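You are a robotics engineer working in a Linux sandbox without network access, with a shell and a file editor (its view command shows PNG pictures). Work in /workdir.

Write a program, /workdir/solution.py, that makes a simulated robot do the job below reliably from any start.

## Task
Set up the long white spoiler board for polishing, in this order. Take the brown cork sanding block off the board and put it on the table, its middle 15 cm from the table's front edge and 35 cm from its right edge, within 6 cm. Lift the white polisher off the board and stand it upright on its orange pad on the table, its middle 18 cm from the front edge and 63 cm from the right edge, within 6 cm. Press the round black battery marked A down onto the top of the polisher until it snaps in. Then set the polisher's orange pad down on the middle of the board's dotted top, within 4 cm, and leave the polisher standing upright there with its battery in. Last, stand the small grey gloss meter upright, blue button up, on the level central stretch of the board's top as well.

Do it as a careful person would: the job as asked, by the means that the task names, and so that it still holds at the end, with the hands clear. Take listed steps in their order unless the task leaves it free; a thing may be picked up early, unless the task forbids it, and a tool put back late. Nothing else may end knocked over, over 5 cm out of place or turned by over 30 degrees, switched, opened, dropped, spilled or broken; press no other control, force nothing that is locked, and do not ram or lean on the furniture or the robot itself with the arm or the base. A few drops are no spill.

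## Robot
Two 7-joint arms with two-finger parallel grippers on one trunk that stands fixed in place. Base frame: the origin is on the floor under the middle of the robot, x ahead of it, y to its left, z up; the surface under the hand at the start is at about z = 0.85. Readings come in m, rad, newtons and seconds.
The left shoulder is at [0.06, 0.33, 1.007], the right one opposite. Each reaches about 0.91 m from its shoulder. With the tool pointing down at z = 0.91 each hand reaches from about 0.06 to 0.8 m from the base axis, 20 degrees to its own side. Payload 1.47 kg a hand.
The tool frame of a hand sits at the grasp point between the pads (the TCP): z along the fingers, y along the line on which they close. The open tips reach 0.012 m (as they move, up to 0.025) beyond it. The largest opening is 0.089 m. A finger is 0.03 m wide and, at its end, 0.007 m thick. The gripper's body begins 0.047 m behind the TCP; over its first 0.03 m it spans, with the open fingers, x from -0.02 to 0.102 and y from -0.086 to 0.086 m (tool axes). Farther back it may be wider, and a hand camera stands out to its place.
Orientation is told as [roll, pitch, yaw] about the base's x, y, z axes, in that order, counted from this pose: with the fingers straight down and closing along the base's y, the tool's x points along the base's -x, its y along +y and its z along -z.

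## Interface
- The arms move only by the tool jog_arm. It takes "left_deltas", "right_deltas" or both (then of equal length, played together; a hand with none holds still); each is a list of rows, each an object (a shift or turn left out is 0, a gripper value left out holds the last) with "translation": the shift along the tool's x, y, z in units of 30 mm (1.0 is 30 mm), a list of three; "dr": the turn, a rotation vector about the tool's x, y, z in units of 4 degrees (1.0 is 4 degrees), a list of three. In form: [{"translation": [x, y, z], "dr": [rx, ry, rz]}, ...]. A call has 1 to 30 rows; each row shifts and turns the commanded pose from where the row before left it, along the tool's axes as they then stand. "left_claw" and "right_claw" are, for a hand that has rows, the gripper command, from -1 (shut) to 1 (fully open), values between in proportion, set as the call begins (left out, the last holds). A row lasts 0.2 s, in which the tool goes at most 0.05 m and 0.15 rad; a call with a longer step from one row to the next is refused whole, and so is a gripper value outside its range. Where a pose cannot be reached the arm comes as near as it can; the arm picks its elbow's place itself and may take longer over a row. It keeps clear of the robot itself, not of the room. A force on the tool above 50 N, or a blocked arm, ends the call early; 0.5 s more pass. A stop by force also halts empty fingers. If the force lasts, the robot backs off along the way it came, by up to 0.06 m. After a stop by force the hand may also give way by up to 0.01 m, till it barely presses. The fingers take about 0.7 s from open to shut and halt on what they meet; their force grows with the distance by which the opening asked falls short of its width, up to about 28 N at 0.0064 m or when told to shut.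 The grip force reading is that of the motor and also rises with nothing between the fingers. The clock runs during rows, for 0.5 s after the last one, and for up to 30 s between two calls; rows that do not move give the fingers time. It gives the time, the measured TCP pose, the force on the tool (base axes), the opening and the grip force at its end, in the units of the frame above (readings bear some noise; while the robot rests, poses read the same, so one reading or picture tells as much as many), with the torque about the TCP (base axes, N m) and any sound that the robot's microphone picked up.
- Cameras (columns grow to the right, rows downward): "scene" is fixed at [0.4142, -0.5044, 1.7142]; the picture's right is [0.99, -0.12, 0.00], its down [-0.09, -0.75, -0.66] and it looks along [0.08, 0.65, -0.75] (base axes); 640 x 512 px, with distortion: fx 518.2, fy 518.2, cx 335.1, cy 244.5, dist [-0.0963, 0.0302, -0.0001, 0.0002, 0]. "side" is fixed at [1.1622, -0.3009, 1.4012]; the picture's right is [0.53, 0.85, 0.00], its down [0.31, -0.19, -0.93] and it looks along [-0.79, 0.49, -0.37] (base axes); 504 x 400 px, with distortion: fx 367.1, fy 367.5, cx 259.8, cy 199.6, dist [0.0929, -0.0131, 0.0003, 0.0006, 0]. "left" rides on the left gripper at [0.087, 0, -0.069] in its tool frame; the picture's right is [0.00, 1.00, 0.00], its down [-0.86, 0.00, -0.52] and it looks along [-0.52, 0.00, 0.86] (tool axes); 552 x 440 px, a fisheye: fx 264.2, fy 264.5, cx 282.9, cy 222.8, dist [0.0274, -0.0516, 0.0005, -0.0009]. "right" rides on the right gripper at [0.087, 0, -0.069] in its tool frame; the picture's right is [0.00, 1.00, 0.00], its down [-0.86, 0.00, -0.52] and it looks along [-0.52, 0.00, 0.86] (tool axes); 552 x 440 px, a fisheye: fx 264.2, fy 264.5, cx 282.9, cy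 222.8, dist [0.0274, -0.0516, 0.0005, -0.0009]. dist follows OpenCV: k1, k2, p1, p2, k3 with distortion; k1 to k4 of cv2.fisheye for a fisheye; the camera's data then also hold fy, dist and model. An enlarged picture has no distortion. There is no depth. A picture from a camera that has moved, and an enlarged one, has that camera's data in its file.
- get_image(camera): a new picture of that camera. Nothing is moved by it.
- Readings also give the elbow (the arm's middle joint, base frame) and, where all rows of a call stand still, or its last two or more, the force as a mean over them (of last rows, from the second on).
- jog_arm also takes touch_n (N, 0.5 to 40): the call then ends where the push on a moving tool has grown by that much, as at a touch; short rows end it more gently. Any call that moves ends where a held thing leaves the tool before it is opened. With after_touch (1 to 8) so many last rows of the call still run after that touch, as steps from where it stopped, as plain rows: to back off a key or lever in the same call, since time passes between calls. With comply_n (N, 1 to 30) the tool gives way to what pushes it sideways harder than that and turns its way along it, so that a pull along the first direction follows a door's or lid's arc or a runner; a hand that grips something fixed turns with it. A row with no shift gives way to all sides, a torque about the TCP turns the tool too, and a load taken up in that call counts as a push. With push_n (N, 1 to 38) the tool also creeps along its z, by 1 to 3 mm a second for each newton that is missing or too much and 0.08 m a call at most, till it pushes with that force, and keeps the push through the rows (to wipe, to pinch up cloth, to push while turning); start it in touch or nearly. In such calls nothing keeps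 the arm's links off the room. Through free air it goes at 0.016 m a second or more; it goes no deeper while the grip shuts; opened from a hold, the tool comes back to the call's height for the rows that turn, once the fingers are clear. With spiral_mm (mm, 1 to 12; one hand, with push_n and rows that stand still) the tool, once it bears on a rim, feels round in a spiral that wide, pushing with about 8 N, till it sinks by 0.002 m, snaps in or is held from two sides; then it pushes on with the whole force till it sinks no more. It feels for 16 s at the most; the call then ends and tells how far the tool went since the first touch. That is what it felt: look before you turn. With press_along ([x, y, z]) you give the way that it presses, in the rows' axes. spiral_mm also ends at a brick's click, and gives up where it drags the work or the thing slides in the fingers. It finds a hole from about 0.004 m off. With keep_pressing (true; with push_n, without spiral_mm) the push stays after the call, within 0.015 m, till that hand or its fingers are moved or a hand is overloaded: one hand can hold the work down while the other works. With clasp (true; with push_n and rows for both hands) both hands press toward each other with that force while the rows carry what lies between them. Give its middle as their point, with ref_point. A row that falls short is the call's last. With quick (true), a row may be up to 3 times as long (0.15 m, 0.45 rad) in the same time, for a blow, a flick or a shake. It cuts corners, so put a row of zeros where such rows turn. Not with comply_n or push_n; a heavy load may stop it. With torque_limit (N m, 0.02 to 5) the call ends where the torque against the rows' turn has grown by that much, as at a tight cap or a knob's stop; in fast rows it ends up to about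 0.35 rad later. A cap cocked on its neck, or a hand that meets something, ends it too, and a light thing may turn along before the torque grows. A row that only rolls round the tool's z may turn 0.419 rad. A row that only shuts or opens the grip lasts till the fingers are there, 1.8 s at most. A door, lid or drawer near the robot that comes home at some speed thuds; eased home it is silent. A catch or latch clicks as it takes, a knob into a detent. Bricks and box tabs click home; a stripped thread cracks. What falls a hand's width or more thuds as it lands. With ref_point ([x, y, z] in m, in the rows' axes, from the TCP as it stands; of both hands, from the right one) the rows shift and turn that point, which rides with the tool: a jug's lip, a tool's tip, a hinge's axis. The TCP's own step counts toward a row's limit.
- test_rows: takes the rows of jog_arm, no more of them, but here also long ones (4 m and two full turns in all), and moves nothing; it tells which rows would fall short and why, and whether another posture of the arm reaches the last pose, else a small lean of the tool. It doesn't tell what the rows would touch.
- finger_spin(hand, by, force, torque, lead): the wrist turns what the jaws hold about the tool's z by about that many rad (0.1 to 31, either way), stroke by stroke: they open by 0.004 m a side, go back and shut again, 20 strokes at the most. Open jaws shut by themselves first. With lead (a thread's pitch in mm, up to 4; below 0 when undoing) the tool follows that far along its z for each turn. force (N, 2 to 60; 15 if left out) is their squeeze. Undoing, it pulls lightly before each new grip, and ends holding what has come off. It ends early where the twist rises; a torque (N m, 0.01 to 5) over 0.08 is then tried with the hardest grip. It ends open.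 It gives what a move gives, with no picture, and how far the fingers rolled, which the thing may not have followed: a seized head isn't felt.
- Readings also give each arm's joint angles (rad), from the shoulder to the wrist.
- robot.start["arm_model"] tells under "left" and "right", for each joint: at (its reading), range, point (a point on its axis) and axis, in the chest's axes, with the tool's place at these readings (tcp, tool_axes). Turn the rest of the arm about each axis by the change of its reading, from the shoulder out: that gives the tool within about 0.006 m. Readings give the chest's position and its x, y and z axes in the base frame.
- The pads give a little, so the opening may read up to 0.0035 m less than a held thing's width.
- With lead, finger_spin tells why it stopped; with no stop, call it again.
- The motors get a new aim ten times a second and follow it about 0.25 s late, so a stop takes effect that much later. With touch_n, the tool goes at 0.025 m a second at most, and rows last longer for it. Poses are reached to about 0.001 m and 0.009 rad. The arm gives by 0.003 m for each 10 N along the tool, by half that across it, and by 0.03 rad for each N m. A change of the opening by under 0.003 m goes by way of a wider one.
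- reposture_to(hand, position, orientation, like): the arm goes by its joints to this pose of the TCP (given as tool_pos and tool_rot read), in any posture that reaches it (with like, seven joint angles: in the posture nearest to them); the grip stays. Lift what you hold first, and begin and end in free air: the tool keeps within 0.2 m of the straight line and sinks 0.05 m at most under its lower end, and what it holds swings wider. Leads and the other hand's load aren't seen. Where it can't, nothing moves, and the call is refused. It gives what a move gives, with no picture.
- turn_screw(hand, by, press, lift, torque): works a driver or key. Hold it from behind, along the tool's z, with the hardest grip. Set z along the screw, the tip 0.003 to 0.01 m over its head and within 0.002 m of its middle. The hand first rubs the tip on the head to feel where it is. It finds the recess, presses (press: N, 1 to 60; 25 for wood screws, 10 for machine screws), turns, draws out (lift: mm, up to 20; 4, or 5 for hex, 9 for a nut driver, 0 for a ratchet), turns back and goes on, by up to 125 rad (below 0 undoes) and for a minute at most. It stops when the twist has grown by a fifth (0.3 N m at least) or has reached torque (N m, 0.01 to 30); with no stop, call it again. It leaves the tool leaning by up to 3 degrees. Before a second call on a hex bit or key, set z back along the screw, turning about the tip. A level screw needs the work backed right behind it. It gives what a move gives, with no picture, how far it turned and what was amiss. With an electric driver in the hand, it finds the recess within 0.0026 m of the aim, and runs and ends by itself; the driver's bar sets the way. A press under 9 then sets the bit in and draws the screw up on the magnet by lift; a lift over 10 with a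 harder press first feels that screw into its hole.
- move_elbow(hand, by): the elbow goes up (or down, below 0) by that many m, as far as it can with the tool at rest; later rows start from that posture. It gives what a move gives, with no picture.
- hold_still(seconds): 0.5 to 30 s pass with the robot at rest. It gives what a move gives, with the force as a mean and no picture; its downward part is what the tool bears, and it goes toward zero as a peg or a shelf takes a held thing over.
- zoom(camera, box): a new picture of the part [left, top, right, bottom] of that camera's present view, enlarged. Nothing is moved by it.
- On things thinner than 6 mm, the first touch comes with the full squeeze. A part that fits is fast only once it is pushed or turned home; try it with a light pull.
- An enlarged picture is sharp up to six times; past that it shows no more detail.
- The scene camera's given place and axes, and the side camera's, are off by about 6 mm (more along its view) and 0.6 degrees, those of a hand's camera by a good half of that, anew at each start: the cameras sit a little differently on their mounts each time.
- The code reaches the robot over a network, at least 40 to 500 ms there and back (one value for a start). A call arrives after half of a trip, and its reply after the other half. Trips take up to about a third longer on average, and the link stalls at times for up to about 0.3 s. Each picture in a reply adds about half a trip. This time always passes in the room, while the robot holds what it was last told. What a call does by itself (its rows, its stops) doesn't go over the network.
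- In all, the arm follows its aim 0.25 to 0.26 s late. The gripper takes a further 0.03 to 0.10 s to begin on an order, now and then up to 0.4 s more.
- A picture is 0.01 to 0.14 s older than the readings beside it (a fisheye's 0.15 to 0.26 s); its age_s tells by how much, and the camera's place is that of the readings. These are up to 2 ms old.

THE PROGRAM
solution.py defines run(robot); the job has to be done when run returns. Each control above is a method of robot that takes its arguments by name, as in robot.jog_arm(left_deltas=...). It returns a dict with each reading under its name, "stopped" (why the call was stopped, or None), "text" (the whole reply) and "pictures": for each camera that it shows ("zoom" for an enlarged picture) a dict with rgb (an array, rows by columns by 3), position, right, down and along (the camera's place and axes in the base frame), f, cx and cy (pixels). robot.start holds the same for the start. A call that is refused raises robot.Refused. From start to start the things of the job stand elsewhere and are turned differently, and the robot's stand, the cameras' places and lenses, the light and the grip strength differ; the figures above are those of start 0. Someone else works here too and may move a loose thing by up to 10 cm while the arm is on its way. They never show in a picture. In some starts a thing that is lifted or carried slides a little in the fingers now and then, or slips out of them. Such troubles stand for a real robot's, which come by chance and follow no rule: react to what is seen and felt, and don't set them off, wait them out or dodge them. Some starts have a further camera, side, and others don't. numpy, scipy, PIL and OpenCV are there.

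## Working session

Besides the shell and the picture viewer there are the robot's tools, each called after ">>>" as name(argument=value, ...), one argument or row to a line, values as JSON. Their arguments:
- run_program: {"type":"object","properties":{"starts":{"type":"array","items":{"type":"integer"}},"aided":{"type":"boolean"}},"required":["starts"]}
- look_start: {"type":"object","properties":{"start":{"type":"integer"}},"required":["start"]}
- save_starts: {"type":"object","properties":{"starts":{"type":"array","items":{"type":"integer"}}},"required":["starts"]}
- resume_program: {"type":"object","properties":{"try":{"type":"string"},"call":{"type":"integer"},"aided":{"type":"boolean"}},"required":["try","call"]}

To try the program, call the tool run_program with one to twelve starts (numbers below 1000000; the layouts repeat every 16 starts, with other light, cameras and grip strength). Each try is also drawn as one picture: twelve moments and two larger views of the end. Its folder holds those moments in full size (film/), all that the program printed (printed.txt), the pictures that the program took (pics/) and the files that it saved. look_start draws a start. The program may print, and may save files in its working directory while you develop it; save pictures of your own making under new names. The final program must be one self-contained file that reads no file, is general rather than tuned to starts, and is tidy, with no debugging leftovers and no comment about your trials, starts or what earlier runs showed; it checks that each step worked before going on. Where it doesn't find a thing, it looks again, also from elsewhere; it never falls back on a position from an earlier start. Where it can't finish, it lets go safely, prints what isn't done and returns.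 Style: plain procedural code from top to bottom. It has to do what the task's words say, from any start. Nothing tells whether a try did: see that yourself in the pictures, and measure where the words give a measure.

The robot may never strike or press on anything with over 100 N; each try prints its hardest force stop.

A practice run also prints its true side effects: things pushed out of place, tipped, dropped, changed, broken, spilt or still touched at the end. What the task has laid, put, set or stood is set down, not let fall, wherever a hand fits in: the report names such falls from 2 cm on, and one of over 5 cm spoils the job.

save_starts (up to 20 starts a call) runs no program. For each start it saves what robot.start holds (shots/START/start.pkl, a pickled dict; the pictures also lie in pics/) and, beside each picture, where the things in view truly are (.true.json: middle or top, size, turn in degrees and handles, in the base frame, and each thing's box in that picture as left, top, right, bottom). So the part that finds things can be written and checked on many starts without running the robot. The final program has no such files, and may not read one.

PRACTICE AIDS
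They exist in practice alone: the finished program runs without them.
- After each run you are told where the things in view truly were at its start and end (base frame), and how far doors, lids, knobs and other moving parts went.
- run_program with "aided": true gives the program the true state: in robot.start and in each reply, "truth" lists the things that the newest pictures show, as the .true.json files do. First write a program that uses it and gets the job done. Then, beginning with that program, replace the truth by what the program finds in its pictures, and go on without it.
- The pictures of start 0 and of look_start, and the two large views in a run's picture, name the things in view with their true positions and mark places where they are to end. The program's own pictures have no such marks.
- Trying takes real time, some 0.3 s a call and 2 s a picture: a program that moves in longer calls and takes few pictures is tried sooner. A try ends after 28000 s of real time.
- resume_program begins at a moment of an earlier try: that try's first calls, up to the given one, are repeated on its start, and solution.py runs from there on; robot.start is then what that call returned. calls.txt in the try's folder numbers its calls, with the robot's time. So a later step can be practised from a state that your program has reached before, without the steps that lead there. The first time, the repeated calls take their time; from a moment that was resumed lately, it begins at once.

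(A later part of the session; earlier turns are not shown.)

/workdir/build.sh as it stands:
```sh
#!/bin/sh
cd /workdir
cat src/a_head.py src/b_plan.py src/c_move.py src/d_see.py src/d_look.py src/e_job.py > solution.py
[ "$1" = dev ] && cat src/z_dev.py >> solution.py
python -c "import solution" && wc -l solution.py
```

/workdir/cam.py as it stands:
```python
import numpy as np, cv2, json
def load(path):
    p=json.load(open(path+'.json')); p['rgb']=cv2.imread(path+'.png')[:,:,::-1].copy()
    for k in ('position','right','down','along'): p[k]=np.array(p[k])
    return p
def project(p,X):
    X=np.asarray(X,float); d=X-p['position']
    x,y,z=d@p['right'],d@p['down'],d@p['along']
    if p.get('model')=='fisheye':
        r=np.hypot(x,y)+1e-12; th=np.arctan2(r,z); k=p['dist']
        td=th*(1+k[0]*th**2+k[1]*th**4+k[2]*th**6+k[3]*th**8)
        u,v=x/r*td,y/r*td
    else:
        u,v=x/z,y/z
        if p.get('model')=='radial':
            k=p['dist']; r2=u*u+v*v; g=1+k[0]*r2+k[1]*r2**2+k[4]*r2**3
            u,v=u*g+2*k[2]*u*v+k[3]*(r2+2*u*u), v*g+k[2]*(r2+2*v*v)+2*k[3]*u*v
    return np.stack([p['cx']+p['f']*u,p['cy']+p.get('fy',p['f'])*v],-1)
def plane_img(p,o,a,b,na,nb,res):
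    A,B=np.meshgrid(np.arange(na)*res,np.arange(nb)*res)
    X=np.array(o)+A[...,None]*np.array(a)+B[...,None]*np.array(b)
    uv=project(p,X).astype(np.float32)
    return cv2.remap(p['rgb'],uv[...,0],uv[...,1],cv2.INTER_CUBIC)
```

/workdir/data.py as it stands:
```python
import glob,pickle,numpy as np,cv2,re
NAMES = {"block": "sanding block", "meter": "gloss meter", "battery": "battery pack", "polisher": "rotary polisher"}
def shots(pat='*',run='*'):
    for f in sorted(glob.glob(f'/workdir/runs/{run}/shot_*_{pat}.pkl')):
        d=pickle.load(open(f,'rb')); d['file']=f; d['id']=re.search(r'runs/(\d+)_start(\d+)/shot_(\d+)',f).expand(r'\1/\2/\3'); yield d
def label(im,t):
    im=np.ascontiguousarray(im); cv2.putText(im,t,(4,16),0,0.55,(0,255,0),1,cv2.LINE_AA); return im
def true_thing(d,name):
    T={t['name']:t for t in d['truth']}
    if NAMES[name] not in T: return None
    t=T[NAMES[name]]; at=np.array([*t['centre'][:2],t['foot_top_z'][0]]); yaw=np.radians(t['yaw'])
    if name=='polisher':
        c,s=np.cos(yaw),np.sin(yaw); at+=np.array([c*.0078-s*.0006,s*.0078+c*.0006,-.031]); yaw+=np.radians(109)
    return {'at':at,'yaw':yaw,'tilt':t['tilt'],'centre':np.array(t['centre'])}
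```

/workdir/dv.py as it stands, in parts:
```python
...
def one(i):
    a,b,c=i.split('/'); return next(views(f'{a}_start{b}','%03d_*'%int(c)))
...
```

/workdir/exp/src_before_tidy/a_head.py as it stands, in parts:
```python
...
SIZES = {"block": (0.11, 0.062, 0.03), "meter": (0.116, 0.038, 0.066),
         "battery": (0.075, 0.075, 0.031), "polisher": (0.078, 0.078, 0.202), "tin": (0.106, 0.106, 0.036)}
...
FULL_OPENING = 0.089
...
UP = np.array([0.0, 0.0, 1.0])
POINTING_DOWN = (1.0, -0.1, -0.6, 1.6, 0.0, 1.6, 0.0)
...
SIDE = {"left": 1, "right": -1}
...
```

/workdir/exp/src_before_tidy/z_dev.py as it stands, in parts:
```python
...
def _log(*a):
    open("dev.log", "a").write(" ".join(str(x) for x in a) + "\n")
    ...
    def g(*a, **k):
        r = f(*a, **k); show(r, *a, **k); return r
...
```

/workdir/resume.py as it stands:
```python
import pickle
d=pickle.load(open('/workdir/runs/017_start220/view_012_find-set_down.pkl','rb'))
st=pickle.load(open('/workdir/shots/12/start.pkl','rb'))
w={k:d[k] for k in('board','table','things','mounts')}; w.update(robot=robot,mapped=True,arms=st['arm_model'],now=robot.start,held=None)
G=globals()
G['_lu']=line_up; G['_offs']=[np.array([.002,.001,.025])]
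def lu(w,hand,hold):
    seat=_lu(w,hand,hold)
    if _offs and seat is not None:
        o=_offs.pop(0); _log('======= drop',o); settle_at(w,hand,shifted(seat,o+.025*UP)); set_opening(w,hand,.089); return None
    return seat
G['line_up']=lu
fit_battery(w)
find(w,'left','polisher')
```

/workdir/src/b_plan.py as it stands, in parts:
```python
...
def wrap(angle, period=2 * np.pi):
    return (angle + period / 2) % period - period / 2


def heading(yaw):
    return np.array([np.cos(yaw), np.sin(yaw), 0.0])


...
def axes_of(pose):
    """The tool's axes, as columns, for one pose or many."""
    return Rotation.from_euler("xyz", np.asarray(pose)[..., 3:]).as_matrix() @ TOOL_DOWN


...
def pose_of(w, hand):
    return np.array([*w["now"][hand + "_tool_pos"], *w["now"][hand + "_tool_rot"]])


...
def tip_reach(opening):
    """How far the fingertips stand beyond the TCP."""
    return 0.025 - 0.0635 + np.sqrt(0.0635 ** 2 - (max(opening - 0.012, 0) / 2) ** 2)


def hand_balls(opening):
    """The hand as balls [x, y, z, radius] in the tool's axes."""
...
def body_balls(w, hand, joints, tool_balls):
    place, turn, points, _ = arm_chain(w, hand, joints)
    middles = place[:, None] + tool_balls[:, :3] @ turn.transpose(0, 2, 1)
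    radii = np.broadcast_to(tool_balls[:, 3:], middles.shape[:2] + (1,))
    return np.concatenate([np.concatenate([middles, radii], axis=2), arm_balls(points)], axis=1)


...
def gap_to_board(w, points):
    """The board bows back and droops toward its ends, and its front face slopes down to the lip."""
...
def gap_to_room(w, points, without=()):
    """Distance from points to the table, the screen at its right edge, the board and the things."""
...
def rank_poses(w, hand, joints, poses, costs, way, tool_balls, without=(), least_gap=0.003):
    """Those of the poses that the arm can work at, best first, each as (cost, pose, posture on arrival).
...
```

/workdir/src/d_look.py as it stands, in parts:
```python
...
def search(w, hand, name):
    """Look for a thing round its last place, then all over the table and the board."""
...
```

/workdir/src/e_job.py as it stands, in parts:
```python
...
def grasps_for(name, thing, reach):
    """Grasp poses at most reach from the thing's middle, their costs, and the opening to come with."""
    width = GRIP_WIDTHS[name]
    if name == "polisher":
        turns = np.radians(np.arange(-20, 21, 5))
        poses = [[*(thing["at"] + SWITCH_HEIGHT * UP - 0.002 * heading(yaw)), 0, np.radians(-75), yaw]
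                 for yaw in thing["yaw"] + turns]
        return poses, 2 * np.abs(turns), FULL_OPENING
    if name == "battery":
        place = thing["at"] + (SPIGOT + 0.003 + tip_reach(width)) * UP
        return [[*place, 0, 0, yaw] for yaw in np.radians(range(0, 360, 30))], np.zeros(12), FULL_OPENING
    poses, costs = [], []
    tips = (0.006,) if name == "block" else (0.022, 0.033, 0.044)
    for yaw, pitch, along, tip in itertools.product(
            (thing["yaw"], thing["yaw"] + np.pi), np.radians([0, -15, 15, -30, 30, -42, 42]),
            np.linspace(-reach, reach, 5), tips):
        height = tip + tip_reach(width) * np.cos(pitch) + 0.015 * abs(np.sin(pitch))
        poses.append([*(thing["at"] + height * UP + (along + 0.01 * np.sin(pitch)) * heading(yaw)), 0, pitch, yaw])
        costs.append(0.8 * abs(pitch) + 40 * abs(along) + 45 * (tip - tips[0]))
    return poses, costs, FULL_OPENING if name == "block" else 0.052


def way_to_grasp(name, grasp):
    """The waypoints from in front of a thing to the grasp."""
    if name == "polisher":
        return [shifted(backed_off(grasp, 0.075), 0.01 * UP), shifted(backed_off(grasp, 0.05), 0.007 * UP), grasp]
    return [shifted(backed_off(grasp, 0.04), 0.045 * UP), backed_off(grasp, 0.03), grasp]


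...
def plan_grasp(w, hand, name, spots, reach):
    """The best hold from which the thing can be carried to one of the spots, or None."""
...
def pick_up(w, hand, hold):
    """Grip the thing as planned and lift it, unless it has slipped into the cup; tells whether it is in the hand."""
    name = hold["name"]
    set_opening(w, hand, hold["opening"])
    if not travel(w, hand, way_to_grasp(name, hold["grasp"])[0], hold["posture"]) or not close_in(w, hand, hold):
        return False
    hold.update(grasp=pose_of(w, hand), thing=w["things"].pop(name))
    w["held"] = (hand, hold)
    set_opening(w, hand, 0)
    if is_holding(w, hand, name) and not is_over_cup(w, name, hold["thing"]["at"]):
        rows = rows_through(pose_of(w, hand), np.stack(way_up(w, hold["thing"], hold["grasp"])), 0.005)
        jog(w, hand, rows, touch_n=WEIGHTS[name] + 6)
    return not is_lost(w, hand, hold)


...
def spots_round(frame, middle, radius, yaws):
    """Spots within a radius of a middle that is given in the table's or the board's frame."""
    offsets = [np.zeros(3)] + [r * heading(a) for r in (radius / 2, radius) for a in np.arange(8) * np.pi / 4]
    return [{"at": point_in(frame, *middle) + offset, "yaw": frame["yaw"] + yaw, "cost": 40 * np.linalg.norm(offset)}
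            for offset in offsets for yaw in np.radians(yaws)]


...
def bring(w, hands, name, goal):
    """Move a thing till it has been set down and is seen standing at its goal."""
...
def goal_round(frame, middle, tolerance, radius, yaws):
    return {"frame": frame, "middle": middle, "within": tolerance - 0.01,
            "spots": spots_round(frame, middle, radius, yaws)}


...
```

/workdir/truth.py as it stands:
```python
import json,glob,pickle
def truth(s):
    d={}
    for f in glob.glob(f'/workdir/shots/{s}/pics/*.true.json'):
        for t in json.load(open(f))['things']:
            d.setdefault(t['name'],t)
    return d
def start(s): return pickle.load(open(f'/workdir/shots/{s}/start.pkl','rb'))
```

>>> run_program(
  starts=[412,413,414,415,416,417,418,419,420,421,422,423],
  aided=true,
)

```text
start 412: the program ran to its end; ended at 429 s after 159 calls; force stops 0; side effects: none; picture: runs/023_start412/film.png
truly, at the start (base frame, m): sanding block middle [0.683, 0.247, 0.975], turned -22.0 degrees; front table strip top [0.39, 0.48, 0.85], turned -90.0 degrees; rotary polisher middle [0.68, 0.061, 1.077], turned -121.0 degrees; spoiler top top [0.705, 0.24, 0.96], turned -90.0 degrees; gloss meter middle [0.527, -0.071, 0.883], turned 107.0 degrees; read button middle [0.519, -0.044, 0.919], slid to -0.0 (shut 0.0, open 0.003)
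truly, at the end (base frame, m): sanding block middle [0.414, -0.151, 0.865], turned -45.0 degrees; front table strip top [0.39, 0.48, 0.85], turned -90.0 degrees; rotary polisher middle [0.701, 0.244, 1.076], turned -103.0 degrees; spoiler top top [0.705, 0.24, 0.96], turned -90.0 degrees; gloss meter middle [0.705, 0.077, 0.993], turned 71.0 degrees; battery pack middle [0.698, 0.237, 1.172], turned -90.0 degrees
truly, parts that move: read button slides from 0 (shut) to 3 (open) mm: -0 at the start, -0 to -0 on the way, -0 at the end; speed dial turns from 0 (shut) to 100 (open) degrees: 50 at the start, 50 to 50 on the way, 50 at the end; yellow backing plate turns from 0 (shut) to 360 (open) degrees: 0 at the start, 0 to 0.5 on the way, 0.5 at the end; polisher switch slides from 0 (shut) to 10 (open) mm: -0 at the start, -0 to -0 on the way, -0 at the end
The board is set up for polishing.

start 413: the program ran to its end; ended at 335 s after 78 calls; force stops 0; side effects: none; picture: runs/023_start413/film.png
truly, at the start (base frame, m): sanding block middle [0.738, 0.258, 0.975], turned -96.0 degrees; front table strip top [0.39, 0.43, 0.85], turned -90.0 degrees; rotary polisher middle [0.68, 0.011, 1.077], turned -121.0 degrees; spoiler top top [0.705, 0.19, 0.96], turned -90.0 degrees; gloss meter middle [0.573, -0.126, 0.883], turned 75.0 degrees; read button middle [0.58, -0.099, 0.919], slid to -0.0 (shut 0.0, open 0.003); polisher switch middle [0.71, -0.016, 1.078], slid to -0.0 (shut 0.0, open 0.01)
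truly, at the end (base frame, m): sanding block middle [0.738, 0.258, 0.975], turned -96.0 degrees; front table strip top [0.39, 0.43, 0.85], turned -90.0 degrees; rotary polisher middle [0.68, 0.011, 1.077], turned -121.0 degrees; spoiler top top [0.705, 0.19, 0.96], turned -90.0 degrees; gloss meter middle [0.573, -0.126, 0.883], turned 75.0 degrees; battery pack middle [0.42, 0.27, 0.865], turned -90.0 degrees
truly, parts that move: read button slides from 0 (shut) to 3 (open) mm: -0 at the start, -0 to -0 on the way, -0 at the end; polisher switch slides from 0 (shut) to 10 (open) mm: -0 at the start, -0 to -0 on the way, -0 at the end; speed dial turns from 0 (shut) to 100 (open) degrees: 50 at the start, 50 to 50 on the way, 50 at the end; yellow backing plate turns from 0 (shut) to 360 (open) degrees: 0 at the start, 0 to 0 on the way, 0 at the end
Stopped: the block could not be picked up. Not done: block on the table, polisher on the table, battery in the polisher, polisher on the board, meter on the board, last check.

start 414: the program ran to its end; ended at 408 s after 157 calls; force stops 0; side effects: none; picture: runs/023_start414/film.png
truly, at the start (base frame, m): sanding block middle [0.661, 0.264, 0.975], turned -98.0 degrees; front table strip top [0.39, 0.43, 0.85], turned -90.0 degrees; rotary polisher middle [0.68, 0.011, 1.077], turned -121.0 degrees; spoiler top top [0.705, 0.19, 0.96], turned -90.0 degrees; gloss meter middle [0.487, -0.312, 0.883], turned -26.0 degrees; polisher switch middle [0.71, -0.016, 1.078], slid to -0.0 (shut 0.0, open 0.01); battery pack middle [0.42, 0.27, 0.865], turned -90.0 degrees
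truly, at the end (base frame, m): sanding block middle [0.407, -0.204, 0.865], turned -136.0 degrees; front table strip top [0.39, 0.43, 0.85], turned -90.0 degrees; rotary polisher middle [0.706, 0.196, 1.076], turned -104.0 degrees; spoiler top top [0.705, 0.19, 0.96], turned -90.0 degrees; gloss meter middle [0.703, 0.031, 0.993], turned -110.0 degrees
truly, parts that move: polisher switch slides from 0 (shut) to 10 (open) mm: -0 at the start, -0 to -0 on the way, -0 at the end; read button slides from 0 (shut) to 3 (open) mm: -0 at the start, -0 to -0 on the way, -0 at the end; speed dial turns from 0 (shut) to 100 (open) degrees: 50 at the start, 50 to 50 on the way, 50 at the end; yellow backing plate turns from 0 (shut) to 360 (open) degrees: 0 at the start, 0 to 0.9 on the way, 0.9 at the end
The board is set up for polishing.

start 415: the program ran to its end; ended at 515 s after 209 calls; force stops 0; side effects: none; picture: runs/023_start415/film.png
truly, at the start (base frame, m): sanding block middle [0.654, 0.405, 0.975], turned 133.0 degrees; front table strip top [0.34, 0.48, 0.85], turned -90.0 degrees; rotary polisher middle [0.63, 0.061, 1.077], turned -121.0 degrees; spoiler top top [0.655, 0.24, 0.96], turned -90.0 degrees; gloss meter middle [0.468, -0.234, 0.883], turned -98.0 degrees; read button middle [0.464, -0.262, 0.919], slid to -0.0 (shut 0.0, open 0.003)
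truly, at the end (base frame, m): sanding block middle [0.362, -0.153, 0.865], turned 90.0 degrees; front table strip top [0.34, 0.48, 0.85], turned -90.0 degrees; rotary polisher middle [0.656, 0.247, 1.076], turned -105.0 degrees; spoiler top top [0.655, 0.24, 0.96], turned -90.0 degrees; gloss meter middle [0.654, 0.08, 0.993], turned -89.0 degrees; battery pack middle [0.653, 0.24, 1.172], turned -88.0 degrees; tin lid middle [0.545, -0.41, 0.877], turned -115.0 degrees
truly, parts that move: read button slides from 0 (shut) to 3 (open) mm: -0 at the start, -0 to -0 on the way, -0 at the end; yellow backing plate turns from 0 (shut) to 360 (open) degrees: 0 at the start, -0.3 to 0.1 on the way, 0.1 at the end; polisher switch slides from 0 (shut) to 10 (open) mm: -0 at the start, -0 to -0 on the way, -0 at the end; speed dial turns from 0 (shut) to 100 (open) degrees: 50 at the start, 50 to 50 on the way, 50 at the end
The battery is not in the fingers; looking for it again.
The battery is not in the fingers; looking for it again.
The board is set up for polishing.

start 416: the program ran to its end; ended at 469 s after 180 calls; force stops 0; side effects: none; picture: runs/023_start416/film.png
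truly, at the start (base frame, m): sanding block middle [0.665, 0.26, 0.975], turned -49.0 degrees; front table strip top [0.39, 0.43, 0.85], turned -90.0 degrees; rotary polisher middle [0.68, 0.011, 1.077], turned -121.0 degrees; spoiler top top [0.705, 0.19, 0.96], turned -90.0 degrees; gloss meter middle [0.465, -0.032, 0.883], turned -18.0 degrees; read button middle [0.492, -0.041, 0.919], slid to -0.0 (shut 0.0, open 0.003); battery pack middle [0.42, 0.27, 0.865], turned -90.0 degrees; polisher switch middle [0.71, -0.016, 1.078], slid to -0.0 (shut 0.0, open 0.01)
truly, at the end (base frame, m): sanding block middle [0.414, -0.198, 0.865], turned -44.0 degrees; front table strip top [0.39, 0.43, 0.85], turned -90.0 degrees; rotary polisher middle [0.701, 0.199, 1.076], turned -105.0 degrees; spoiler top top [0.705, 0.19, 0.96], turned -90.0 degrees; gloss meter middle [0.706, 0.035, 0.993], turned 71.0 degrees
truly, parts that move: read button slides from 0 (shut) to 3 (open) mm: -0 at the start, -0 to -0 on the way, -0 at the end; polisher switch slides from 0 (shut) to 10 (open) mm: -0 at the start, -0 to -0 on the way, -0 at the end; speed dial turns from 0 (shut) to 100 (open) degrees: 50 at the start, 50 to 50 on the way, 50 at the end; yellow backing plate turns from 0 (shut) to 360 (open) degrees: 0 at the start, -0.5 to 0.6 on the way, 0.6 at the end
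The meter is not in the fingers; looking for it again.
The board is set up for polishing.

start 417: the program ran to its end; ended at 477 s after 160 calls; force stops 0; side effects: none; picture: runs/023_start417/film.png
truly, at the start (base frame, m): sanding block middle [0.67, 0.364, 0.975], turned 23.0 degrees; front table strip top [0.39, 0.48, 0.85], turned -90.0 degrees; rotary polisher middle [0.68, 0.061, 1.077], turned -121.0 degrees; spoiler top top [0.705, 0.24, 0.96], turned -90.0 degrees; gloss meter middle [0.527, -0.187, 0.883], turned 77.0 degrees; read button middle [0.533, -0.16, 0.919], slid to -0.0 (shut 0.0, open 0.003); battery pack middle [0.42, 0.32, 0.865], turned -90.0 degrees
truly, at the end (base frame, m): sanding block middle [0.41, -0.151, 0.865], turned 44.0 degrees; front table strip top [0.39, 0.48, 0.85], turned -90.0 degrees; rotary polisher middle [0.704, 0.245, 1.076], turned -104.0 degrees; spoiler top top [0.705, 0.24, 0.96], turned -90.0 degrees; gloss meter middle [0.702, 0.081, 0.993], turned 70.0 degrees; battery pack middle [0.701, 0.238, 1.172], turned -90.0 degrees
truly, parts that move: read button slides from 0 (shut) to 3 (open) mm: -0 at the start, -0 to -0 on the way, -0 at the end; speed dial turns from 0 (shut) to 100 (open) degrees: 50 at the start, 50 to 50 on the way, 50 at the end; polisher switch slides from 0 (shut) to 10 (open) mm: -0 at the start, -0 to -0 on the way, -0 at the end; yellow backing plate turns from 0 (shut) to 360 (open) degrees: 0 at the start, 0 to 0.5 on the way, 0.2 at the end
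The board is set up for polishing.

start 418: the program ran to its end; ended at 448 s after 154 calls; force stops 0; side effects: none; picture: runs/023_start418/film.png
truly, at the start (base frame, m): sanding block middle [0.769, 0.374, 0.975], turned 175.0 degrees; front table strip top [0.44, 0.48, 0.85], turned -90.0 degrees; rotary polisher middle [0.73, 0.061, 1.077], turned -121.0 degrees; spoiler top top [0.755, 0.24, 0.96], turned -90.0 degrees; gloss meter middle [0.632, -0.032, 0.883], turned 27.0 degrees; battery pack middle [0.47, 0.32, 0.865], turned -90.0 degrees
truly, at the end (base frame, m): sanding block middle [0.459, -0.153, 0.865], turned 179.0 degrees; front table strip top [0.44, 0.48, 0.85], turned -90.0 degrees; rotary polisher middle [0.752, 0.245, 1.076], turned -105.0 degrees; spoiler top top [0.755, 0.24, 0.96], turned -90.0 degrees; gloss meter middle [0.74, 0.06, 0.993], turned 50.0 degrees
truly, parts that move: speed dial turns from 0 (shut) to 100 (open) degrees: 50 at the start, 50 to 50 on the way, 50 at the end; yellow backing plate turns from 0 (shut) to 360 (open) degrees: 0 at the start, -0.6 to 0.1 on the way, 0.1 at the end; read button slides from 0 (shut) to 3 (open) mm: -0 at the start, -0 to -0 on the way, -0 at the end; polisher switch slides from 0 (shut) to 10 (open) mm: -0 at the start, -0 to -0 on the way, -0 at the end
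The board is set up for polishing.

start 419: the program ran to its end; ended at 443 s after 163 calls; force stops 0; side effects: none; picture: runs/023_start419/film.png
truly, at the start (base frame, m): sanding block middle [0.682, 0.37, 0.975], turned -48.0 degrees; front table strip top [0.34, 0.48, 0.85], turned -90.0 degrees; rotary polisher middle [0.63, 0.061, 1.077], turned -121.0 degrees; spoiler top top [0.655, 0.24, 0.96], turned -90.0 degrees; gloss meter middle [0.431, -0.257, 0.883], turned 10.0 degrees; read button middle [0.458, -0.252, 0.919], slid to -0.0 (shut 0.0, open 0.003); polisher switch middle [0.661, 0.034, 1.078], slid to -0.0 (shut 0.0, open 0.01); speed dial middle [0.665, 0.059, 1.078], turned to 50.0 degrees (shut 0.0, open 100.0)
truly, at the end (base frame, m): sanding block middle [0.363, -0.15, 0.865], turned 0.0 degrees; front table strip top [0.34, 0.48, 0.85], turned -90.0 degrees; rotary polisher middle [0.652, 0.245, 1.076], turned -105.0 degrees; spoiler top top [0.655, 0.24, 0.96], turned -90.0 degrees; gloss meter middle [0.653, 0.08, 0.993], turned -90.0 degrees; battery pack middle [0.649, 0.238, 1.172], turned -91.0 degrees; tin lid middle [0.545, -0.41, 0.877], turned -115.0 degrees
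truly, parts that move: read button slides from 0 (shut) to 3 (open) mm: -0 at the start, -0 to -0 on the way, -0 at the end; polisher switch slides from 0 (shut) to 10 (open) mm: -0 at the start, -0 to -0 on the way, -0 at the end; speed dial turns from 0 (shut) to 100 (open) degrees: 50 at the start, 50 to 50 on the way, 50 at the end; yellow backing plate turns from 0 (shut) to 360 (open) degrees: 0 at the start, -0.6 to 0 on the way, 0 at the end
The board is set up for polishing.

start 420: the program ran to its end; ended at 514 s after 179 calls; force stops 0; side effects: none; picture: runs/023_start420/film.png
truly, at the start (base frame, m): sanding block middle [0.736, 0.262, 0.975], turned 51.0 degrees; front table strip top [0.39, 0.43, 0.85], turned -90.0 degrees; rotary polisher middle [0.68, 0.011, 1.077], turned -121.0 degrees; spoiler top top [0.705, 0.19, 0.96], turned -90.0 degrees; gloss meter middle [0.562, -0.025, 0.883], turned -85.0 degrees
truly, at the end (base frame, m): sanding block middle [0.408, -0.204, 0.865], turned 0.0 degrees; front table strip top [0.39, 0.43, 0.85], turned -90.0 degrees; rotary polisher middle [0.705, 0.198, 1.076], turned -103.0 degrees; spoiler top top [0.705, 0.19, 0.96], turned -90.0 degrees; gloss meter middle [0.703, 0.03, 0.993], turned 70.0 degrees
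truly, parts that move: yellow backing plate turns from 0 (shut) to 360 (open) degrees: 0 at the start, 0 to 1.7 on the way, 1.7 at the end; read button slides from 0 (shut) to 3 (open) mm: -0 at the start, -0 to -0 on the way, -0 at the end; polisher switch slides from 0 (shut) to 10 (open) mm: -0 at the start, -0 to -0 on the way, -0 at the end; speed dial turns from 0 (shut) to 100 (open) degrees: 50 at the start, 50 to 50 on the way, 50 at the end
The board is set up for polishing.

start 421: the program ran to its end; ended at 430 s after 161 calls; force stops 0; side effects: none; picture: runs/023_start421/film.png
truly, at the start (base frame, m): sanding block middle [0.709, 0.199, 0.975], turned -32.0 degrees; front table strip top [0.39, 0.43, 0.85], turned -90.0 degrees; rotary polisher middle [0.68, 0.011, 1.077], turned -121.0 degrees; spoiler top top [0.705, 0.19, 0.96], turned -90.0 degrees; gloss meter middle [0.563, -0.245, 0.883], turned -44.0 degrees
truly, at the end (base frame, m): sanding block middle [0.41, -0.202, 0.865], turned -90.0 degrees; front table strip top [0.39, 0.43, 0.85], turned -90.0 degrees; rotary polisher middle [0.705, 0.196, 1.076], turned -103.0 degrees; gloss meter middle [0.704, 0.03, 0.993], turned 70.0 degrees
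truly, parts that move: read button slides from 0 (shut) to 3 (open) mm: -0 at the start, -0 to -0 on the way, -0 at the end; speed dial turns from 0 (shut) to 100 (open) degrees: 50 at the start, 50 to 50 on the way, 50 at the end; polisher switch slides from 0 (shut) to 10 (open) mm: -0 at the start, -0 to -0 on the way, -0 at the end; yellow backing plate turns from 0 (shut) to 360 (open) degrees: 0 at the start, 0 to 0.8 on the way, 0.8 at the end
The board is set up for polishing.

start 422: the program ran to its end; ended at 472 s after 173 calls; force stops 0; side effects: none; picture: runs/023_start422/film.png
truly, at the start (base frame, m): sanding block middle [0.706, 0.368, 0.975], turned -39.0 degrees; front table strip top [0.39, 0.48, 0.85], turned -90.0 degrees; rotary polisher middle [0.68, 0.061, 1.077], turned -121.0 degrees; spoiler top top [0.705, 0.24, 0.96], turned -90.0 degrees; gloss meter middle [0.634, -0.168, 0.883], turned -80.0 degrees
truly, at the end (base frame, m): sanding block middle [0.41, -0.152, 0.865], turned -45.0 degrees; front table strip top [0.39, 0.48, 0.85], turned -90.0 degrees; rotary polisher middle [0.706, 0.248, 1.076], turned -106.0 degrees; spoiler top top [0.705, 0.24, 0.96], turned -90.0 degrees; gloss meter middle [0.692, 0.08, 0.993], turned -110.0 degrees; battery pack middle [0.704, 0.242, 1.172], turned -92.0 degrees
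truly, parts that move: yellow backing plate turns from 0 (shut) to 360 (open) degrees: 0 at the start, 0 to 0.6 on the way, 0.6 at the end; read button slides from 0 (shut) to 3 (open) mm: -0 at the start, -0 to -0 on the way, -0 at the end; polisher switch slides from 0 (shut) to 10 (open) mm: -0 at the start, -0 to -0 on the way, -0 at the end; speed dial turns from 0 (shut) to 100 (open) degrees: 50 at the start, 50 to 50 on the way, 50 at the end
The board is set up for polishing.

start 423: the program ran to its end; ended at 488 s after 160 calls; force stops 0; side effects: none; picture: runs/023_start423/film.png
truly, at the start (base frame, m): sanding block middle [0.698, 0.408, 0.975], turned 3.0 degrees; front table strip top [0.39, 0.48, 0.85], turned -90.0 degrees; rotary polisher middle [0.68, 0.061, 1.077], turned -121.0 degrees; spoiler top top [0.705, 0.24, 0.96], turned -90.0 degrees; gloss meter middle [0.383, -0.022, 0.883], turned -26.0 degrees; read button middle [0.408, -0.034, 0.919], slid to -0.0 (shut 0.0, open 0.003); polisher switch middle [0.711, 0.034, 1.078], slid to -0.0 (shut 0.0, open 0.01)
truly, at the end (base frame, m): sanding block middle [0.414, -0.151, 0.865], turned 1.0 degrees; front table strip top [0.39, 0.48, 0.85], turned -90.0 degrees; rotary polisher middle [0.703, 0.245, 1.076], turned -107.0 degrees; spoiler top top [0.705, 0.24, 0.96], turned -90.0 degrees; gloss meter middle [0.691, 0.06, 0.993], turned 91.0 degrees; battery pack middle [0.699, 0.238, 1.172], turned -91.0 degrees
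truly, parts that move: read button slides from 0 (shut) to 3 (open) mm: -0 at the start, -0 to -0 on the way, -0 at the end; polisher switch slides from 0 (shut) to 10 (open) mm: -0 at the start, -0 to -0 on the way, -0 at the end; speed dial turns from 0 (shut) to 100 (open) degrees: 50 at the start, 50 to 50 on the way, 50 at the end; yellow backing plate turns from 0 (shut) to 360 (open) degrees: 0 at the start, 0 to 0.3 on the way, 0.2 at the end
The board is set up for polishing.
```

```bash
cd /workdir; python rep.py 023
```

```text
023_start412 views 26 | 
023_start413 views 16 | NOPLAN left block 0.02 None ; NOPLAN left block 0.036 None ; NOPLAN right block 0.02 None ; NOPLAN right block 0.036 None ; NOPLAN left block 0.02 None ; NOPLAN left block 0.036 None ; NOPLAN right block 0.02 None ; NOPLAN right block 0.036 None ; NOPLAN left block 0.02 None ; NOPLAN left block 0.036 None ; NOPLAN right block 0.02 None ; NOPLAN right block 0.036 None ; NOPLAN left block 0.02 None ; NOPLAN left block 0.036 None ; NOPLAN right block 0.02 None ; NOPLAN right block 0.036 None ; NOPLAN left block 0.02 None ; NOPLAN left block 0.036 None ; NOPLAN right block 0.02 None ; NOPLAN right block 0.036 None ; NOPLAN left block 0.02 None ; NOPLAN left block 0.036 None ; NOPLAN right block 0.02 None ; NOPLAN right block 0.036 None
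023_start414 views 26 | 
023_start415 views 35 | jog {'touch_n': 7.8} stopped in row 9 (left hand): the held thing left the tool;  None [0.3694 0.3222 0.9087] [0.3, -0.5, 0.6] 0.0001 ; jog {} stopped in row 10 (left hand): the held thing left the tool; thud [0.3575 0.2794 1.07  ] [-1.3, 0.4, 0.6] 0.0 ; NOTRAVEL left [0.339 0.161 1.121 0.002 0.007 2.62 ] stopped in row 10 (left hand): the held thing left the too ; NOSEAT False
023_start416 views 30 | jog {} stopped in row 9 (right hand): the held thing left the tool; None [ 0.5411 -0.0119  1.0519] [-0.1, -1.7, -0.8] 0.0002 ; NOTRAVEL right [0.704 0.028 1.059 0.003 0.733 4.722] stopped in row 9 (right hand): the held thing left the to
023_start417 views 26 | 
023_start418 views 26 | 
023_start419 views 26 | 
023_start420 views 28 | NOPLAN right meter 0.02 None ; NOPLAN right meter 0.036 None ; NUDGE True [ 0.5576 -0.0709  0.85  ] 283
023_start421 views 26 | 
023_start422 views 28 | NOPLAN right meter 0.02 None ; NOPLAN right meter 0.036 None ; NUDGE True [ 0.633  -0.2115  0.85  ] 290
023_start423 views 26 | 24:find-set_down meter err [ 6.5 -1. ] 10.3 tilt 0
```

```bash
cd /workdir && cat > t19.py <<'E'
from dv import *
import dv
exec(open('src/e_job.py').read(),dv.__dict__)
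from truth import start
d=one('023/413/5'); st=start(13)
w={k:d[k] for k in('board','table','things','mounts')}; w.update(mapped=True,arms=st['arm_model'],now=dict(d['now']),held=None)
print(w['things'],w['board'],pose_of(w,'left'),pose_of(w,'right'))
poses,costs,opening=dv.grasps_for('block',w['things']['block'],.02)
poses=np.array(poses)
for hand in('left',):
    r=rank_poses(w,hand,POINTING_DOWN,poses,costs,lambda p:dv.way_to_grasp('block',p),hand_balls(opening)); print(len(r))
    r=rank_poses(w,hand,POINTING_DOWN,poses,costs,lambda p:dv.way_to_grasp('block',p),hand_balls(opening),least_gap=-.05); print(len(r))
    for c,p,q in r[:12]:
        b=body_balls(w,hand,q[None],hand_balls(opening))[0]
        hb=hand_balls(opening); pts=p[:3]+hb[:,:3]@axes_of(p).T; g=gap_to_room(w,pts)-hb[:,3]; i=g.argmin()
        print(round(c,2),p,g.min().round(4),hb[i],gap_to_board(w,pts[i])-hb[i,3])
E
python t19.py
```

```text
{'block': {'yaw': np.float64(1.433335545437166), 'size': (0.11, 0.062, 0.03), 'at': array([0.74, 0.26, 0.96])}, 'meter': {'yaw': np.float64(1.309626028443971), 'size': (0.116, 0.038, 0.066), 'at': array([ 0.572, -0.127,  0.85 ])}, 'battery': {'yaw': 0.0, 'size': (0.075, 0.075, 0.031), 'at': array([0.42 , 0.269, 0.85 ])}, 'polisher': {'yaw': np.float64(-0.028021590819098496), 'size': (0.078, 0.078, 0.202), 'at': array([0.678, 0.003, 0.96 ])}, 'tin': {'yaw': 0.0, 'size': (0.106, 0.106, 0.036), 'at': array([ 0.595, -0.46 ,  0.85 ])}} {'at': array([0.703, 0.196, 0.96 ]), 'yaw': np.float64(0.008726646259971648)} [ 0.549  0.261  1.208  0.002 -0.548 -0.002] [ 0.299 -0.421  1.25  -0.009  0.002 -3.002]
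0
0
```

```bash
cd /workdir && grep -H "^plan left block" runs/013_start221/dev.log runs/01[24]*/dev.log | cut -c6-110 | awk '{print}' | head -24; grep -n -A16 "^def grasps_for" runs/013_start221/solution.py | tail -4;  grep -A28 "^def grasps_for" runs/013_start221/solution.py | tail -17
```

```text
013_start221/dev.log:plan left block 0.02 [ 0.738  0.261  0.994 -0.175  0.262  1.469]
012_start208/dev.log:plan left block 0.02 [0.664 0.261 0.989 0.    0.262 2.288]
012_start209/dev.log:plan left block 0.02 [0.668 0.363 0.989 0.    0.262 3.542]
012_start210/dev.log:plan left block 0.02 [0.763 0.374 0.991 0.    0.524 3.054]
012_start211/dev.log:plan left block 0.02 [0.681 0.371 0.989 0.    0.262 2.306]
012_start212/dev.log:plan left block 0.02 [ 0.733  0.257  0.991  0.    -0.524  0.884]
012_start213/dev.log:plan left block 0.02 [0.707 0.201 0.989 0.    0.262 2.59 ]
014_start214/dev.log:plan left block 0.02 [0.705 0.37  0.989 0.    0.262 2.461]
014_start220/dev.log:plan left block 0.02 [0.68  0.248 0.989 0.    0.262 2.752]
014_start326/dev.log:plan left block 0.02 [0.704 0.368 0.989 0.    0.262 2.46 ]
014_start327/dev.log:plan left block 0.02 [0.695 0.406 0.989 0.    0.262 3.189]
014_start328/dev.log:plan left block 0.02 [0.722 0.261 0.989 0.    0.262 2.745]
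014_start329/dev.log:plan left block 0.02 [0.715 0.183 0.991 0.    0.524 3.367]
014_start330/dev.log:plan left block 0.02 [0.749 0.285 0.991 0.    0.524 2.478]
014_start331/dev.log:plan left block 0.02 [0.717 0.315 0.989 0.    0.262 3.601]
014_start332/dev.log:plan left block 0.02 [0.68  0.248 0.989 0.    0.262 2.755]
014_start333/dev.log:plan left block 0.02 [ 0.738  0.26   0.994 -0.175  0.262  1.465]
766-    for yaw, pitch, roll, along, tip in itertools.product(
767-            (thing["yaw"], thing["yaw"] + np.pi), np.radians([0, -15, 15, -30, 30, -42, 42]),
768-            np.radians([0, -10, 10]), np.linspace(-reach, reach, 5), tips):
769-        height = tip + tip_reach(width) * np.cos(pitch) + 0.015 * abs(np.sin(pitch)) + width / 2 * abs(np.sin(roll))
    tips = (0.006,) if name == "block" else (0.022, 0.036, 0.05)
    for yaw, pitch, roll, along, tip in itertools.product(
            (thing["yaw"], thing["yaw"] + np.pi), np.radians([0, -15, 15, -30, 30, -42, 42]),
            np.radians([0, -10, 10]), np.linspace(-reach, reach, 5), tips):
        height = tip + tip_reach(width) * np.cos(pitch) + 0.015 * abs(np.sin(pitch)) + width / 2 * abs(np.sin(roll))
        place = thing["at"] + height * UP + (along + 0.01 * np.sin(pitch)) * heading(yaw)
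        poses.append([*place, roll, pitch, yaw])
        costs.append(0.8 * abs(pitch) + 6 * abs(roll) + 40 * abs(along) + 45 * (tip - tips[0]))
    return poses, costs, FULL_OPENING if name == "block" else 0.052


def way_to_grasp(name, grasp):
    """The waypoints from in front of a thing to the grasp."""
    if name == "polisher":
        return [shifted(backed_off(grasp, 0.075), 0.01 * UP), shifted(backed_off(grasp, 0.05), 0.007 * UP), grasp]
    return [shifted(backed_off(grasp, 0.04), 0.035 * UP), backed_off(grasp, 0.03), grasp]
```

```bash
cd /workdir && nproc && cat > cover.py <<'E'
import os; os.environ['OMP_NUM_THREADS']=os.environ['OPENBLAS_NUM_THREADS']='1'
from dv import *
import dv, multiprocessing as mp, copy
exec(open('src/e_job.py').read(),dv.__dict__)
from truth import start
d=one('023/413/5'); st=start(13); p=one('017/220/21')
def world(tx,ty):
    now=dict(d['now'])
    for k in('left_joint angles','left_tool_pos','left_tool_rot'): now[k]=p['now'][k]
    w=dict(mapped=True,arms=st['arm_model'],now=now,held=None)
    w['table']={'at':np.array([tx,ty,.85]),'yaw':0.}; w['board']={'at':np.array([tx+.445,ty+.74,.96]),'yaw':0.}
    T=lambda n,x,y,z,yaw=0.:{'at':np.array([tx+x,ty+y,z]),'yaw':yaw,'size':SIZES[n]}
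    w['things']={'polisher':T('polisher',.418,.553,.96,-.03),'battery':T('battery',.16,.82,.85),'tin':T('tin',.335,.09,.85),'meter':T('meter',.3,.4,.85,1.3),'block':T('block',.445,.85,.96)}
    return w,T
def attempt(w,hands,name,spots):
    for hand in hands:
        og=dv.spots_round(w['table'],(.2,.67+.15*SIDE[hand]),.08,range(0,360,45))
        h=dv.plan_grasp(w,hand,name,spots,.02)
        if h: return ('D' if hand==hands[0] else 'd'),h
        h=dv.plan_grasp(w,hand,name,og,.036)
        if h: return ('S' if hand==hands[0] else 's'),h
    return '-',None
def block(a):
    tx,ty,dx,dy,yaw=a; w,T=world(tx,ty); w['things']['block']=T('block',.445+dx,.74+dy,.96,np.radians(yaw))
    k,h=attempt(w,('left','right'),'block',dv.goal_round(w['table'],(.15,.35),.06,.035,range(0,360,45))['spots'])
    if h is None: return '   -   '
    g=np.degrees(h['grasp'][3:]); return '%s%s%s%+03d '%(k,'r' if abs(g[0])>1 else '.','k' if abs(wrap(g[2]-yaw,180))>1 else '.',g[1])
if __name__=='__main__':
    yaws=(0,30,60,75,90,105,120,150)
    with mp.Pool() as P:
        for tx,ty in eval(sys.argv[1]):
            for dx in eval(sys.argv[2]):
                for dy in(-.02,.08,.17,.26):
                    t=time.time(); print(tx,ty,dx,dy,''.join(P.map(block,[(tx,ty,dx,dy,y) for y in yaws])),'%.0fs'%(time.time()-t),flush=True)
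E
python - <<'E'
p='src/e_job.py'; s=open(p).read()
a=s.index('    poses, costs = [], []\n    tips ='); b=s.index('def way_to_grasp')
s=s[:a]+'''    # Far off, the hand may have to meet the block askew or rolled; the closing jaws then square it up.
    tips, skews, rolls = ((0.006,), (0, -20, 20), (0, -10, 10)) if name == "block" else ((0.022, 0.033, 0.044), (0,), (0,))
    poses, costs = [], []
    for yaw, skew, roll, pitch, along, tip in itertools.product(
            (thing["yaw"], thing["yaw"] + np.pi), np.radians(skews), np.radians(rolls),
            np.radians([0, -15, 15, -30, 30, -42, 42]), np.linspace(-reach, reach, 5), tips):
        height = tip + tip_reach(width) * np.cos(pitch) + 0.015 * abs(np.sin(pitch)) + width / 2 * abs(np.sin(roll))
        place = thing["at"] + height * UP + along * heading(yaw) + 0.01 * np.sin(pitch) * heading(yaw + skew)
        poses.append([*place, roll, pitch, yaw + skew])
        costs.append(0.8 * abs(pitch) + 3 * abs(skew) + 8 * abs(roll) + 40 * abs(along) + 45 * (tip - tips[0]))
    return poses, costs, FULL_OPENING if name == "block" else 0.052


'''+s[b:]
open(p,'w').write(s)
E
timeout 560 python cover.py "[(.31,-.5)]" "(0,.035,.05)"
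```

```text
2
0.31 -0.5 0 -0.02 D..+29 D..+29 Dr.-14 Dr.+14 Dr.+14 D..+29 D..+29 D..+29  31s
0.31 -0.5 0 0.08 D..+29 D..+29 D..-29 D..+42 Dr.+14 D..+42 D..+29 D..+29  34s
0.31 -0.5 0 0.17 D..+29 D..+29 D..-29 D..-29 Dr.-14 Dr.+14 D..+29 D..+29  30s
0.31 -0.5 0 0.26 D..+29 D..+29 D..-29 D..-29 Dr.-29 D.k+42 Dr.+29 D..+29  32s
0.31 -0.5 0.035 -0.02 D..+29 D..-29 Dr.+29 Drk-29 D.k+42 Dr.+29 D..+29 D..+29  34s
0.31 -0.5 0.035 0.08 D..+29 D..-29 D..+42 Dr.-29 Drk+29 Dr.+29 D..+42 D..+29  28s
0.31 -0.5 0.035 0.17 D..+29 D..+29 D..-29 Dr.-29 D.k+42 D.k+42 D..+42 D..+29  30s
0.31 -0.5 0.035 0.26 D..+29 D..+29 D..-29 D..+42 Dr.+42 Drk+29 Dr.+42 D..+29  29s
0.31 -0.5 0.05 -0.02 D..+29 D..+29 Dr.+29 Drk+29 Drk+42 Dr.+29 D..+42 D..+29  33s
0.31 -0.5 0.05 0.08 D..+29 D..-29 D..+42 Dr.+42 Drk+29 Dr.+42 D..+42 D..+29  29s
0.31 -0.5 0.05 0.17 D..+29 D..-29 D..+42 Dr.-29 Drk-29 D.k+42 Dr.+29 D..+29  30s
0.31 -0.5 0.05 0.26 D..+29 D..+29 D..+42 Dr.-42 D.k+42 Drk+42 D.k+42 D..+42  27s
```

```bash
cd /workdir && python - <<'E'
p='src/e_job.py'; s=open(p).read()
s=s.replace('''    # Far off, the hand may have to meet the block askew or rolled; the closing jaws then square it up.
    tips, skews, rolls = ((0.006,), (0, -20, 20), (0, -10, 10)) if name == "block" else ((0.022, 0.033, 0.044), (0,), (0,))
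''','''    if name == "block":
        # Far off, the hand may have to meet it askew or rolled; the closing jaws then square it up.
        opening, tips, skews, rolls = FULL_OPENING, (0.006,), (0, -20, 20), (0, -10, 10)
    else:
        opening, tips, skews, rolls = 0.052, (0.022, 0.033, 0.044), (0,), (0,)
''')
s=s.replace('return poses, costs, FULL_OPENING if name == "block" else 0.052','return poses, costs, opening')
s=s.replace('''    hold.update(grasp=pose_of(w, hand), thing=w["things"].pop(name))
''','''    hold.update(grasp=pose_of(w, hand), thing=w["things"].pop(name))
    if name == "block":
        hold["thing"]["yaw"] = hold["grasp"][5]
''')
open(p,'w').write(s)
E
./build.sh dev; grep get_image runs/023_start413/calls.txt | sed -n 4,5p
cat > resume.py <<'E'
import pickle
d=pickle.load(open('/workdir/runs/023_start413/view_005_look_at-search.pkl','rb'))
st=pickle.load(open('/workdir/shots/13/start.pkl','rb'))
w={k:d[k] for k in('board','table','things','mounts')}; w.update(robot=robot,mapped=True,arms=st['arm_model'],now=robot.start,held=None)
G=globals()
G['_gf']=grasps_for; G['_mode']=[None]
def gf(name,thing,reach):
    poses,costs,o=_gf(name,thing,reach); poses=np.array(poses); costs=np.array(costs)
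    k=np.abs(wrap(poses[:,5]-thing['yaw'],np.pi))>.1; r=np.abs(poses[:,3])>.1; p=np.abs(poses[:,4])
    m={'rk42':k&r&(p>.6),'rk29':k&r&(p>.4)&(p<.6),'k42':k&~r&(p>.6),'r42':~k&r&(p>.6)}[_mode[0]]
    return poses[m],costs[m],o
G['grasps_for']=gf
for mode in('rk42','rk29','k42','r42'):
    _mode[0]=mode; _log('=======',mode)
    spots=[{'at':np.array([.738,.27,.96]),'yaw':np.radians(y),'cost':0} for y in(80,90,100,260,270,280)]
    bring(w,('left','right'),'block',{'frame':w['board'],'middle':(.033,.08),'within':.04,'spots':spots})
E
```

```text
1268 solution.py
14 49.5 s get_image
18 87.3 s get_image
```

>>> resume_program(
  try="023_start413",
  call=18,
  aided=true,
)

```text
start 413: the program ran to its end; ended at 328 s after 117 calls; force stops 0; side effects: none; picture: runs/024_start413/film.png
truly, at the start (base frame, m): sanding block middle [0.738, 0.258, 0.975], turned -96.0 degrees; front table strip top [0.39, 0.43, 0.85], turned -90.0 degrees; rotary polisher middle [0.68, 0.011, 1.077], turned -121.0 degrees; spoiler top top [0.705, 0.19, 0.96], turned -90.0 degrees; gloss meter middle [0.573, -0.126, 0.883], turned 75.0 degrees; read button middle [0.58, -0.099, 0.919], slid to -0.0 (shut 0.0, open 0.003); polisher switch middle [0.71, -0.016, 1.078], slid to -0.0 (shut 0.0, open 0.01)
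truly, at the end (base frame, m): sanding block middle [0.742, 0.273, 0.975], turned -79.0 degrees; front table strip top [0.39, 0.43, 0.85], turned -90.0 degrees; rotary polisher middle [0.68, 0.011, 1.077], turned -121.0 degrees; spoiler top top [0.705, 0.19, 0.96], turned -90.0 degrees; gloss meter middle [0.573, -0.126, 0.883], turned 75.0 degrees; speed dial middle [0.715, 0.009, 1.078], turned to 50.0 degrees (shut 0.0, open 100.0); yellow backing plate middle [0.676, 0.004, 0.985], turned to 0.0 degrees (shut 0.0, open 360.0); orange polishing pad middle [0.676, 0.004, 0.97], turned -90.0 degrees; polisher switch middle [0.71, -0.016, 1.078], slid to -0.0 (shut 0.0, open 0.01); battery pack middle [0.42, 0.27, 0.865], turned -90.0 degrees
truly, parts that move: read button slides from 0 (shut) to 3 (open) mm: -0 at the start, -0 to -0 on the way, -0 at the end; polisher switch slides from 0 (shut) to 10 (open) mm: -0 at the start, -0 to -0 on the way, -0 at the end; speed dial turns from 0 (shut) to 100 (open) degrees: 50 at the start, 50 to 50 on the way, 50 at the end; yellow backing plate turns from 0 (shut) to 360 (open) degrees: 0 at the start, 0 to 0 on the way, 0 at the end
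The block is not in the fingers; looking for it again.
```

```bash
cd /workdir && grep -v locate runs/024_start413/dev.log | cut -c1-180
```

```text
======= rk42
plan left block 0.02 [0.737 0.254 0.996 0.175 0.733 4.226]
view 1 find-close_in left t=107 [ 0.718  0.233  1.072  0.173  0.733 -2.059]
  notice block True [0.738  0.2572 0.96  ] 84 err [-0.  -0.8  0. ] -0.3 tilt 0
view 2 close_in-pick_up left t=115 [ 0.722  0.236  1.018  0.176  0.731 -2.028]
view 3 close_in-pick_up left t=118 [ 0.735  0.251  0.996  0.176  0.731 -2.028]
  jog {'touch_n': 3.8} stopped in row 21 (left hand): the force on the tool changed None [0.7378 0.263  1.0019] [-0.3, 0.6, 1.0] 0.0636
view 4 find-set_down left t=140 [ 0.727  0.24   1.076  0.18   0.728 -1.744]
  notice block True [0.7421 0.2762 0.96  ] 256 err [ 0.1 -0.8  0. ] -0.1 tilt 0
======= rk29
plan left block 0.02 [ 0.739  0.272  0.996 -0.175 -0.524  0.976]
view 5 find-close_in left t=161 [ 0.723  0.259  1.075 -0.174 -0.517  0.979]
  notice block True [0.7413 0.2769 0.96  ] 256 err [-0.7 -0.1  0. ] -0.5 tilt 0
view 6 close_in-pick_up left t=169 [ 0.726  0.263  1.022 -0.178 -0.522  0.967]
view 7 close_in-pick_up left t=173 [ 0.739  0.273  0.997 -0.178 -0.522  0.967]
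  jog {'touch_n': 6.8} stopped in row 10 (left hand): the held thing left the tool; None [0.7389 0.2732 1.0431] [-0.2, 0.1, 0.7] 0.0
view 8 find-is_lost left t=187 [ 0.723  0.261  1.122 -0.169 -0.518  0.964]
  notice block True [0.7478 0.2792 0.96  ] 55 err [-0.2  0.2  0. ] -0.5 tilt 0
plan left block 0.02 [0.744 0.276 0.996 0.175 0.524 3.744]
view 9 find-close_in left t=206 [ 0.722  0.271  1.075  0.174  0.523 -2.541]
  notice block True [0.748  0.2787 0.96  ] 235 err [ 0.  -0.3  0. ] -0.3 tilt 0
view 10 close_in-pick_up left t=214 [ 0.73   0.272  1.022  0.175  0.524 -2.532]
view 11 close_in-pick_up left t=218 [ 0.743  0.275  0.996  0.175  0.524 -2.532]
  jog {'touch_n': 3.8} stopped in row 23 (left hand): the force on the tool changed None [0.7368 0.2647 0.9961] [-0.3, -0.1, -0.1] 0.0675
view 12 find-set_down left t=240 [ 0.726  0.247  1.075  0.183  0.523 -1.749]
  notice block True [0.7409 0.2754 0.96  ] 83 err [-0.1 -0.6  0. ] -0.5 tilt 0
======= k42
plan left block 0.02 [0.739 0.282 0.991 0.    0.733 1.79 ]
view 13 find-close_in left t=255 [ 0.733  0.308  1.066 -0.003  0.733  1.791]
  notice block True [0.741  0.2756 0.96  ] 83 err [-0.  -0.4  0. ] -0.4 tilt 0
view 14 close_in-pick_up left t=262 [0.736 0.303 1.012 0.002 0.731 1.789]
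view 15 close_in-pick_up left t=266 [0.739 0.281 0.992 0.002 0.731 1.789]
  jog {'touch_n': 3.8} stopped in row 22 (left hand): the force on the tool changed None [0.7365 0.2767 0.9947] [0.2, 0.1, 0.2] 0.0637
view 16 find-set_down left t=287 [ 0.731  0.304  1.068 -0.002  0.737  1.74 ]
  notice block True [0.7384 0.2665 0.96  ] 277 err [-0.6 -0.5  0. ] 0.1 tilt 0
======= r42
plan left block 0.02 [ 0.738  0.273  0.996 -0.175  0.733  1.695]
view 17 find-close_in left t=296 [ 0.728  0.299  1.071 -0.164  0.731  1.695]
  notice block True [0.7383 0.2663 0.96  ] 97 err [-0.7 -0.7  0. ] 0.3 tilt 0
view 18 close_in-pick_up left t=302 [ 0.731  0.293  1.018 -0.176  0.735  1.699]
view 19 close_in-pick_up left t=306 [ 0.739  0.272  0.996 -0.174  0.735  1.699]
  jog {'touch_n': 3.8} stopped in row 22 (left hand): the force on the tool changed None [0.7389 0.2781 0.9966] [0.2, 0.3, 0.2] 0.0656
view 20 find-set_down left t=328 [ 0.728  0.304  1.069 -0.176  0.733  1.747]
  notice block True [0.7417 0.2723 0.96  ] 101 err [-0.3 -0.7  0. ] -0.4 tilt 0
```

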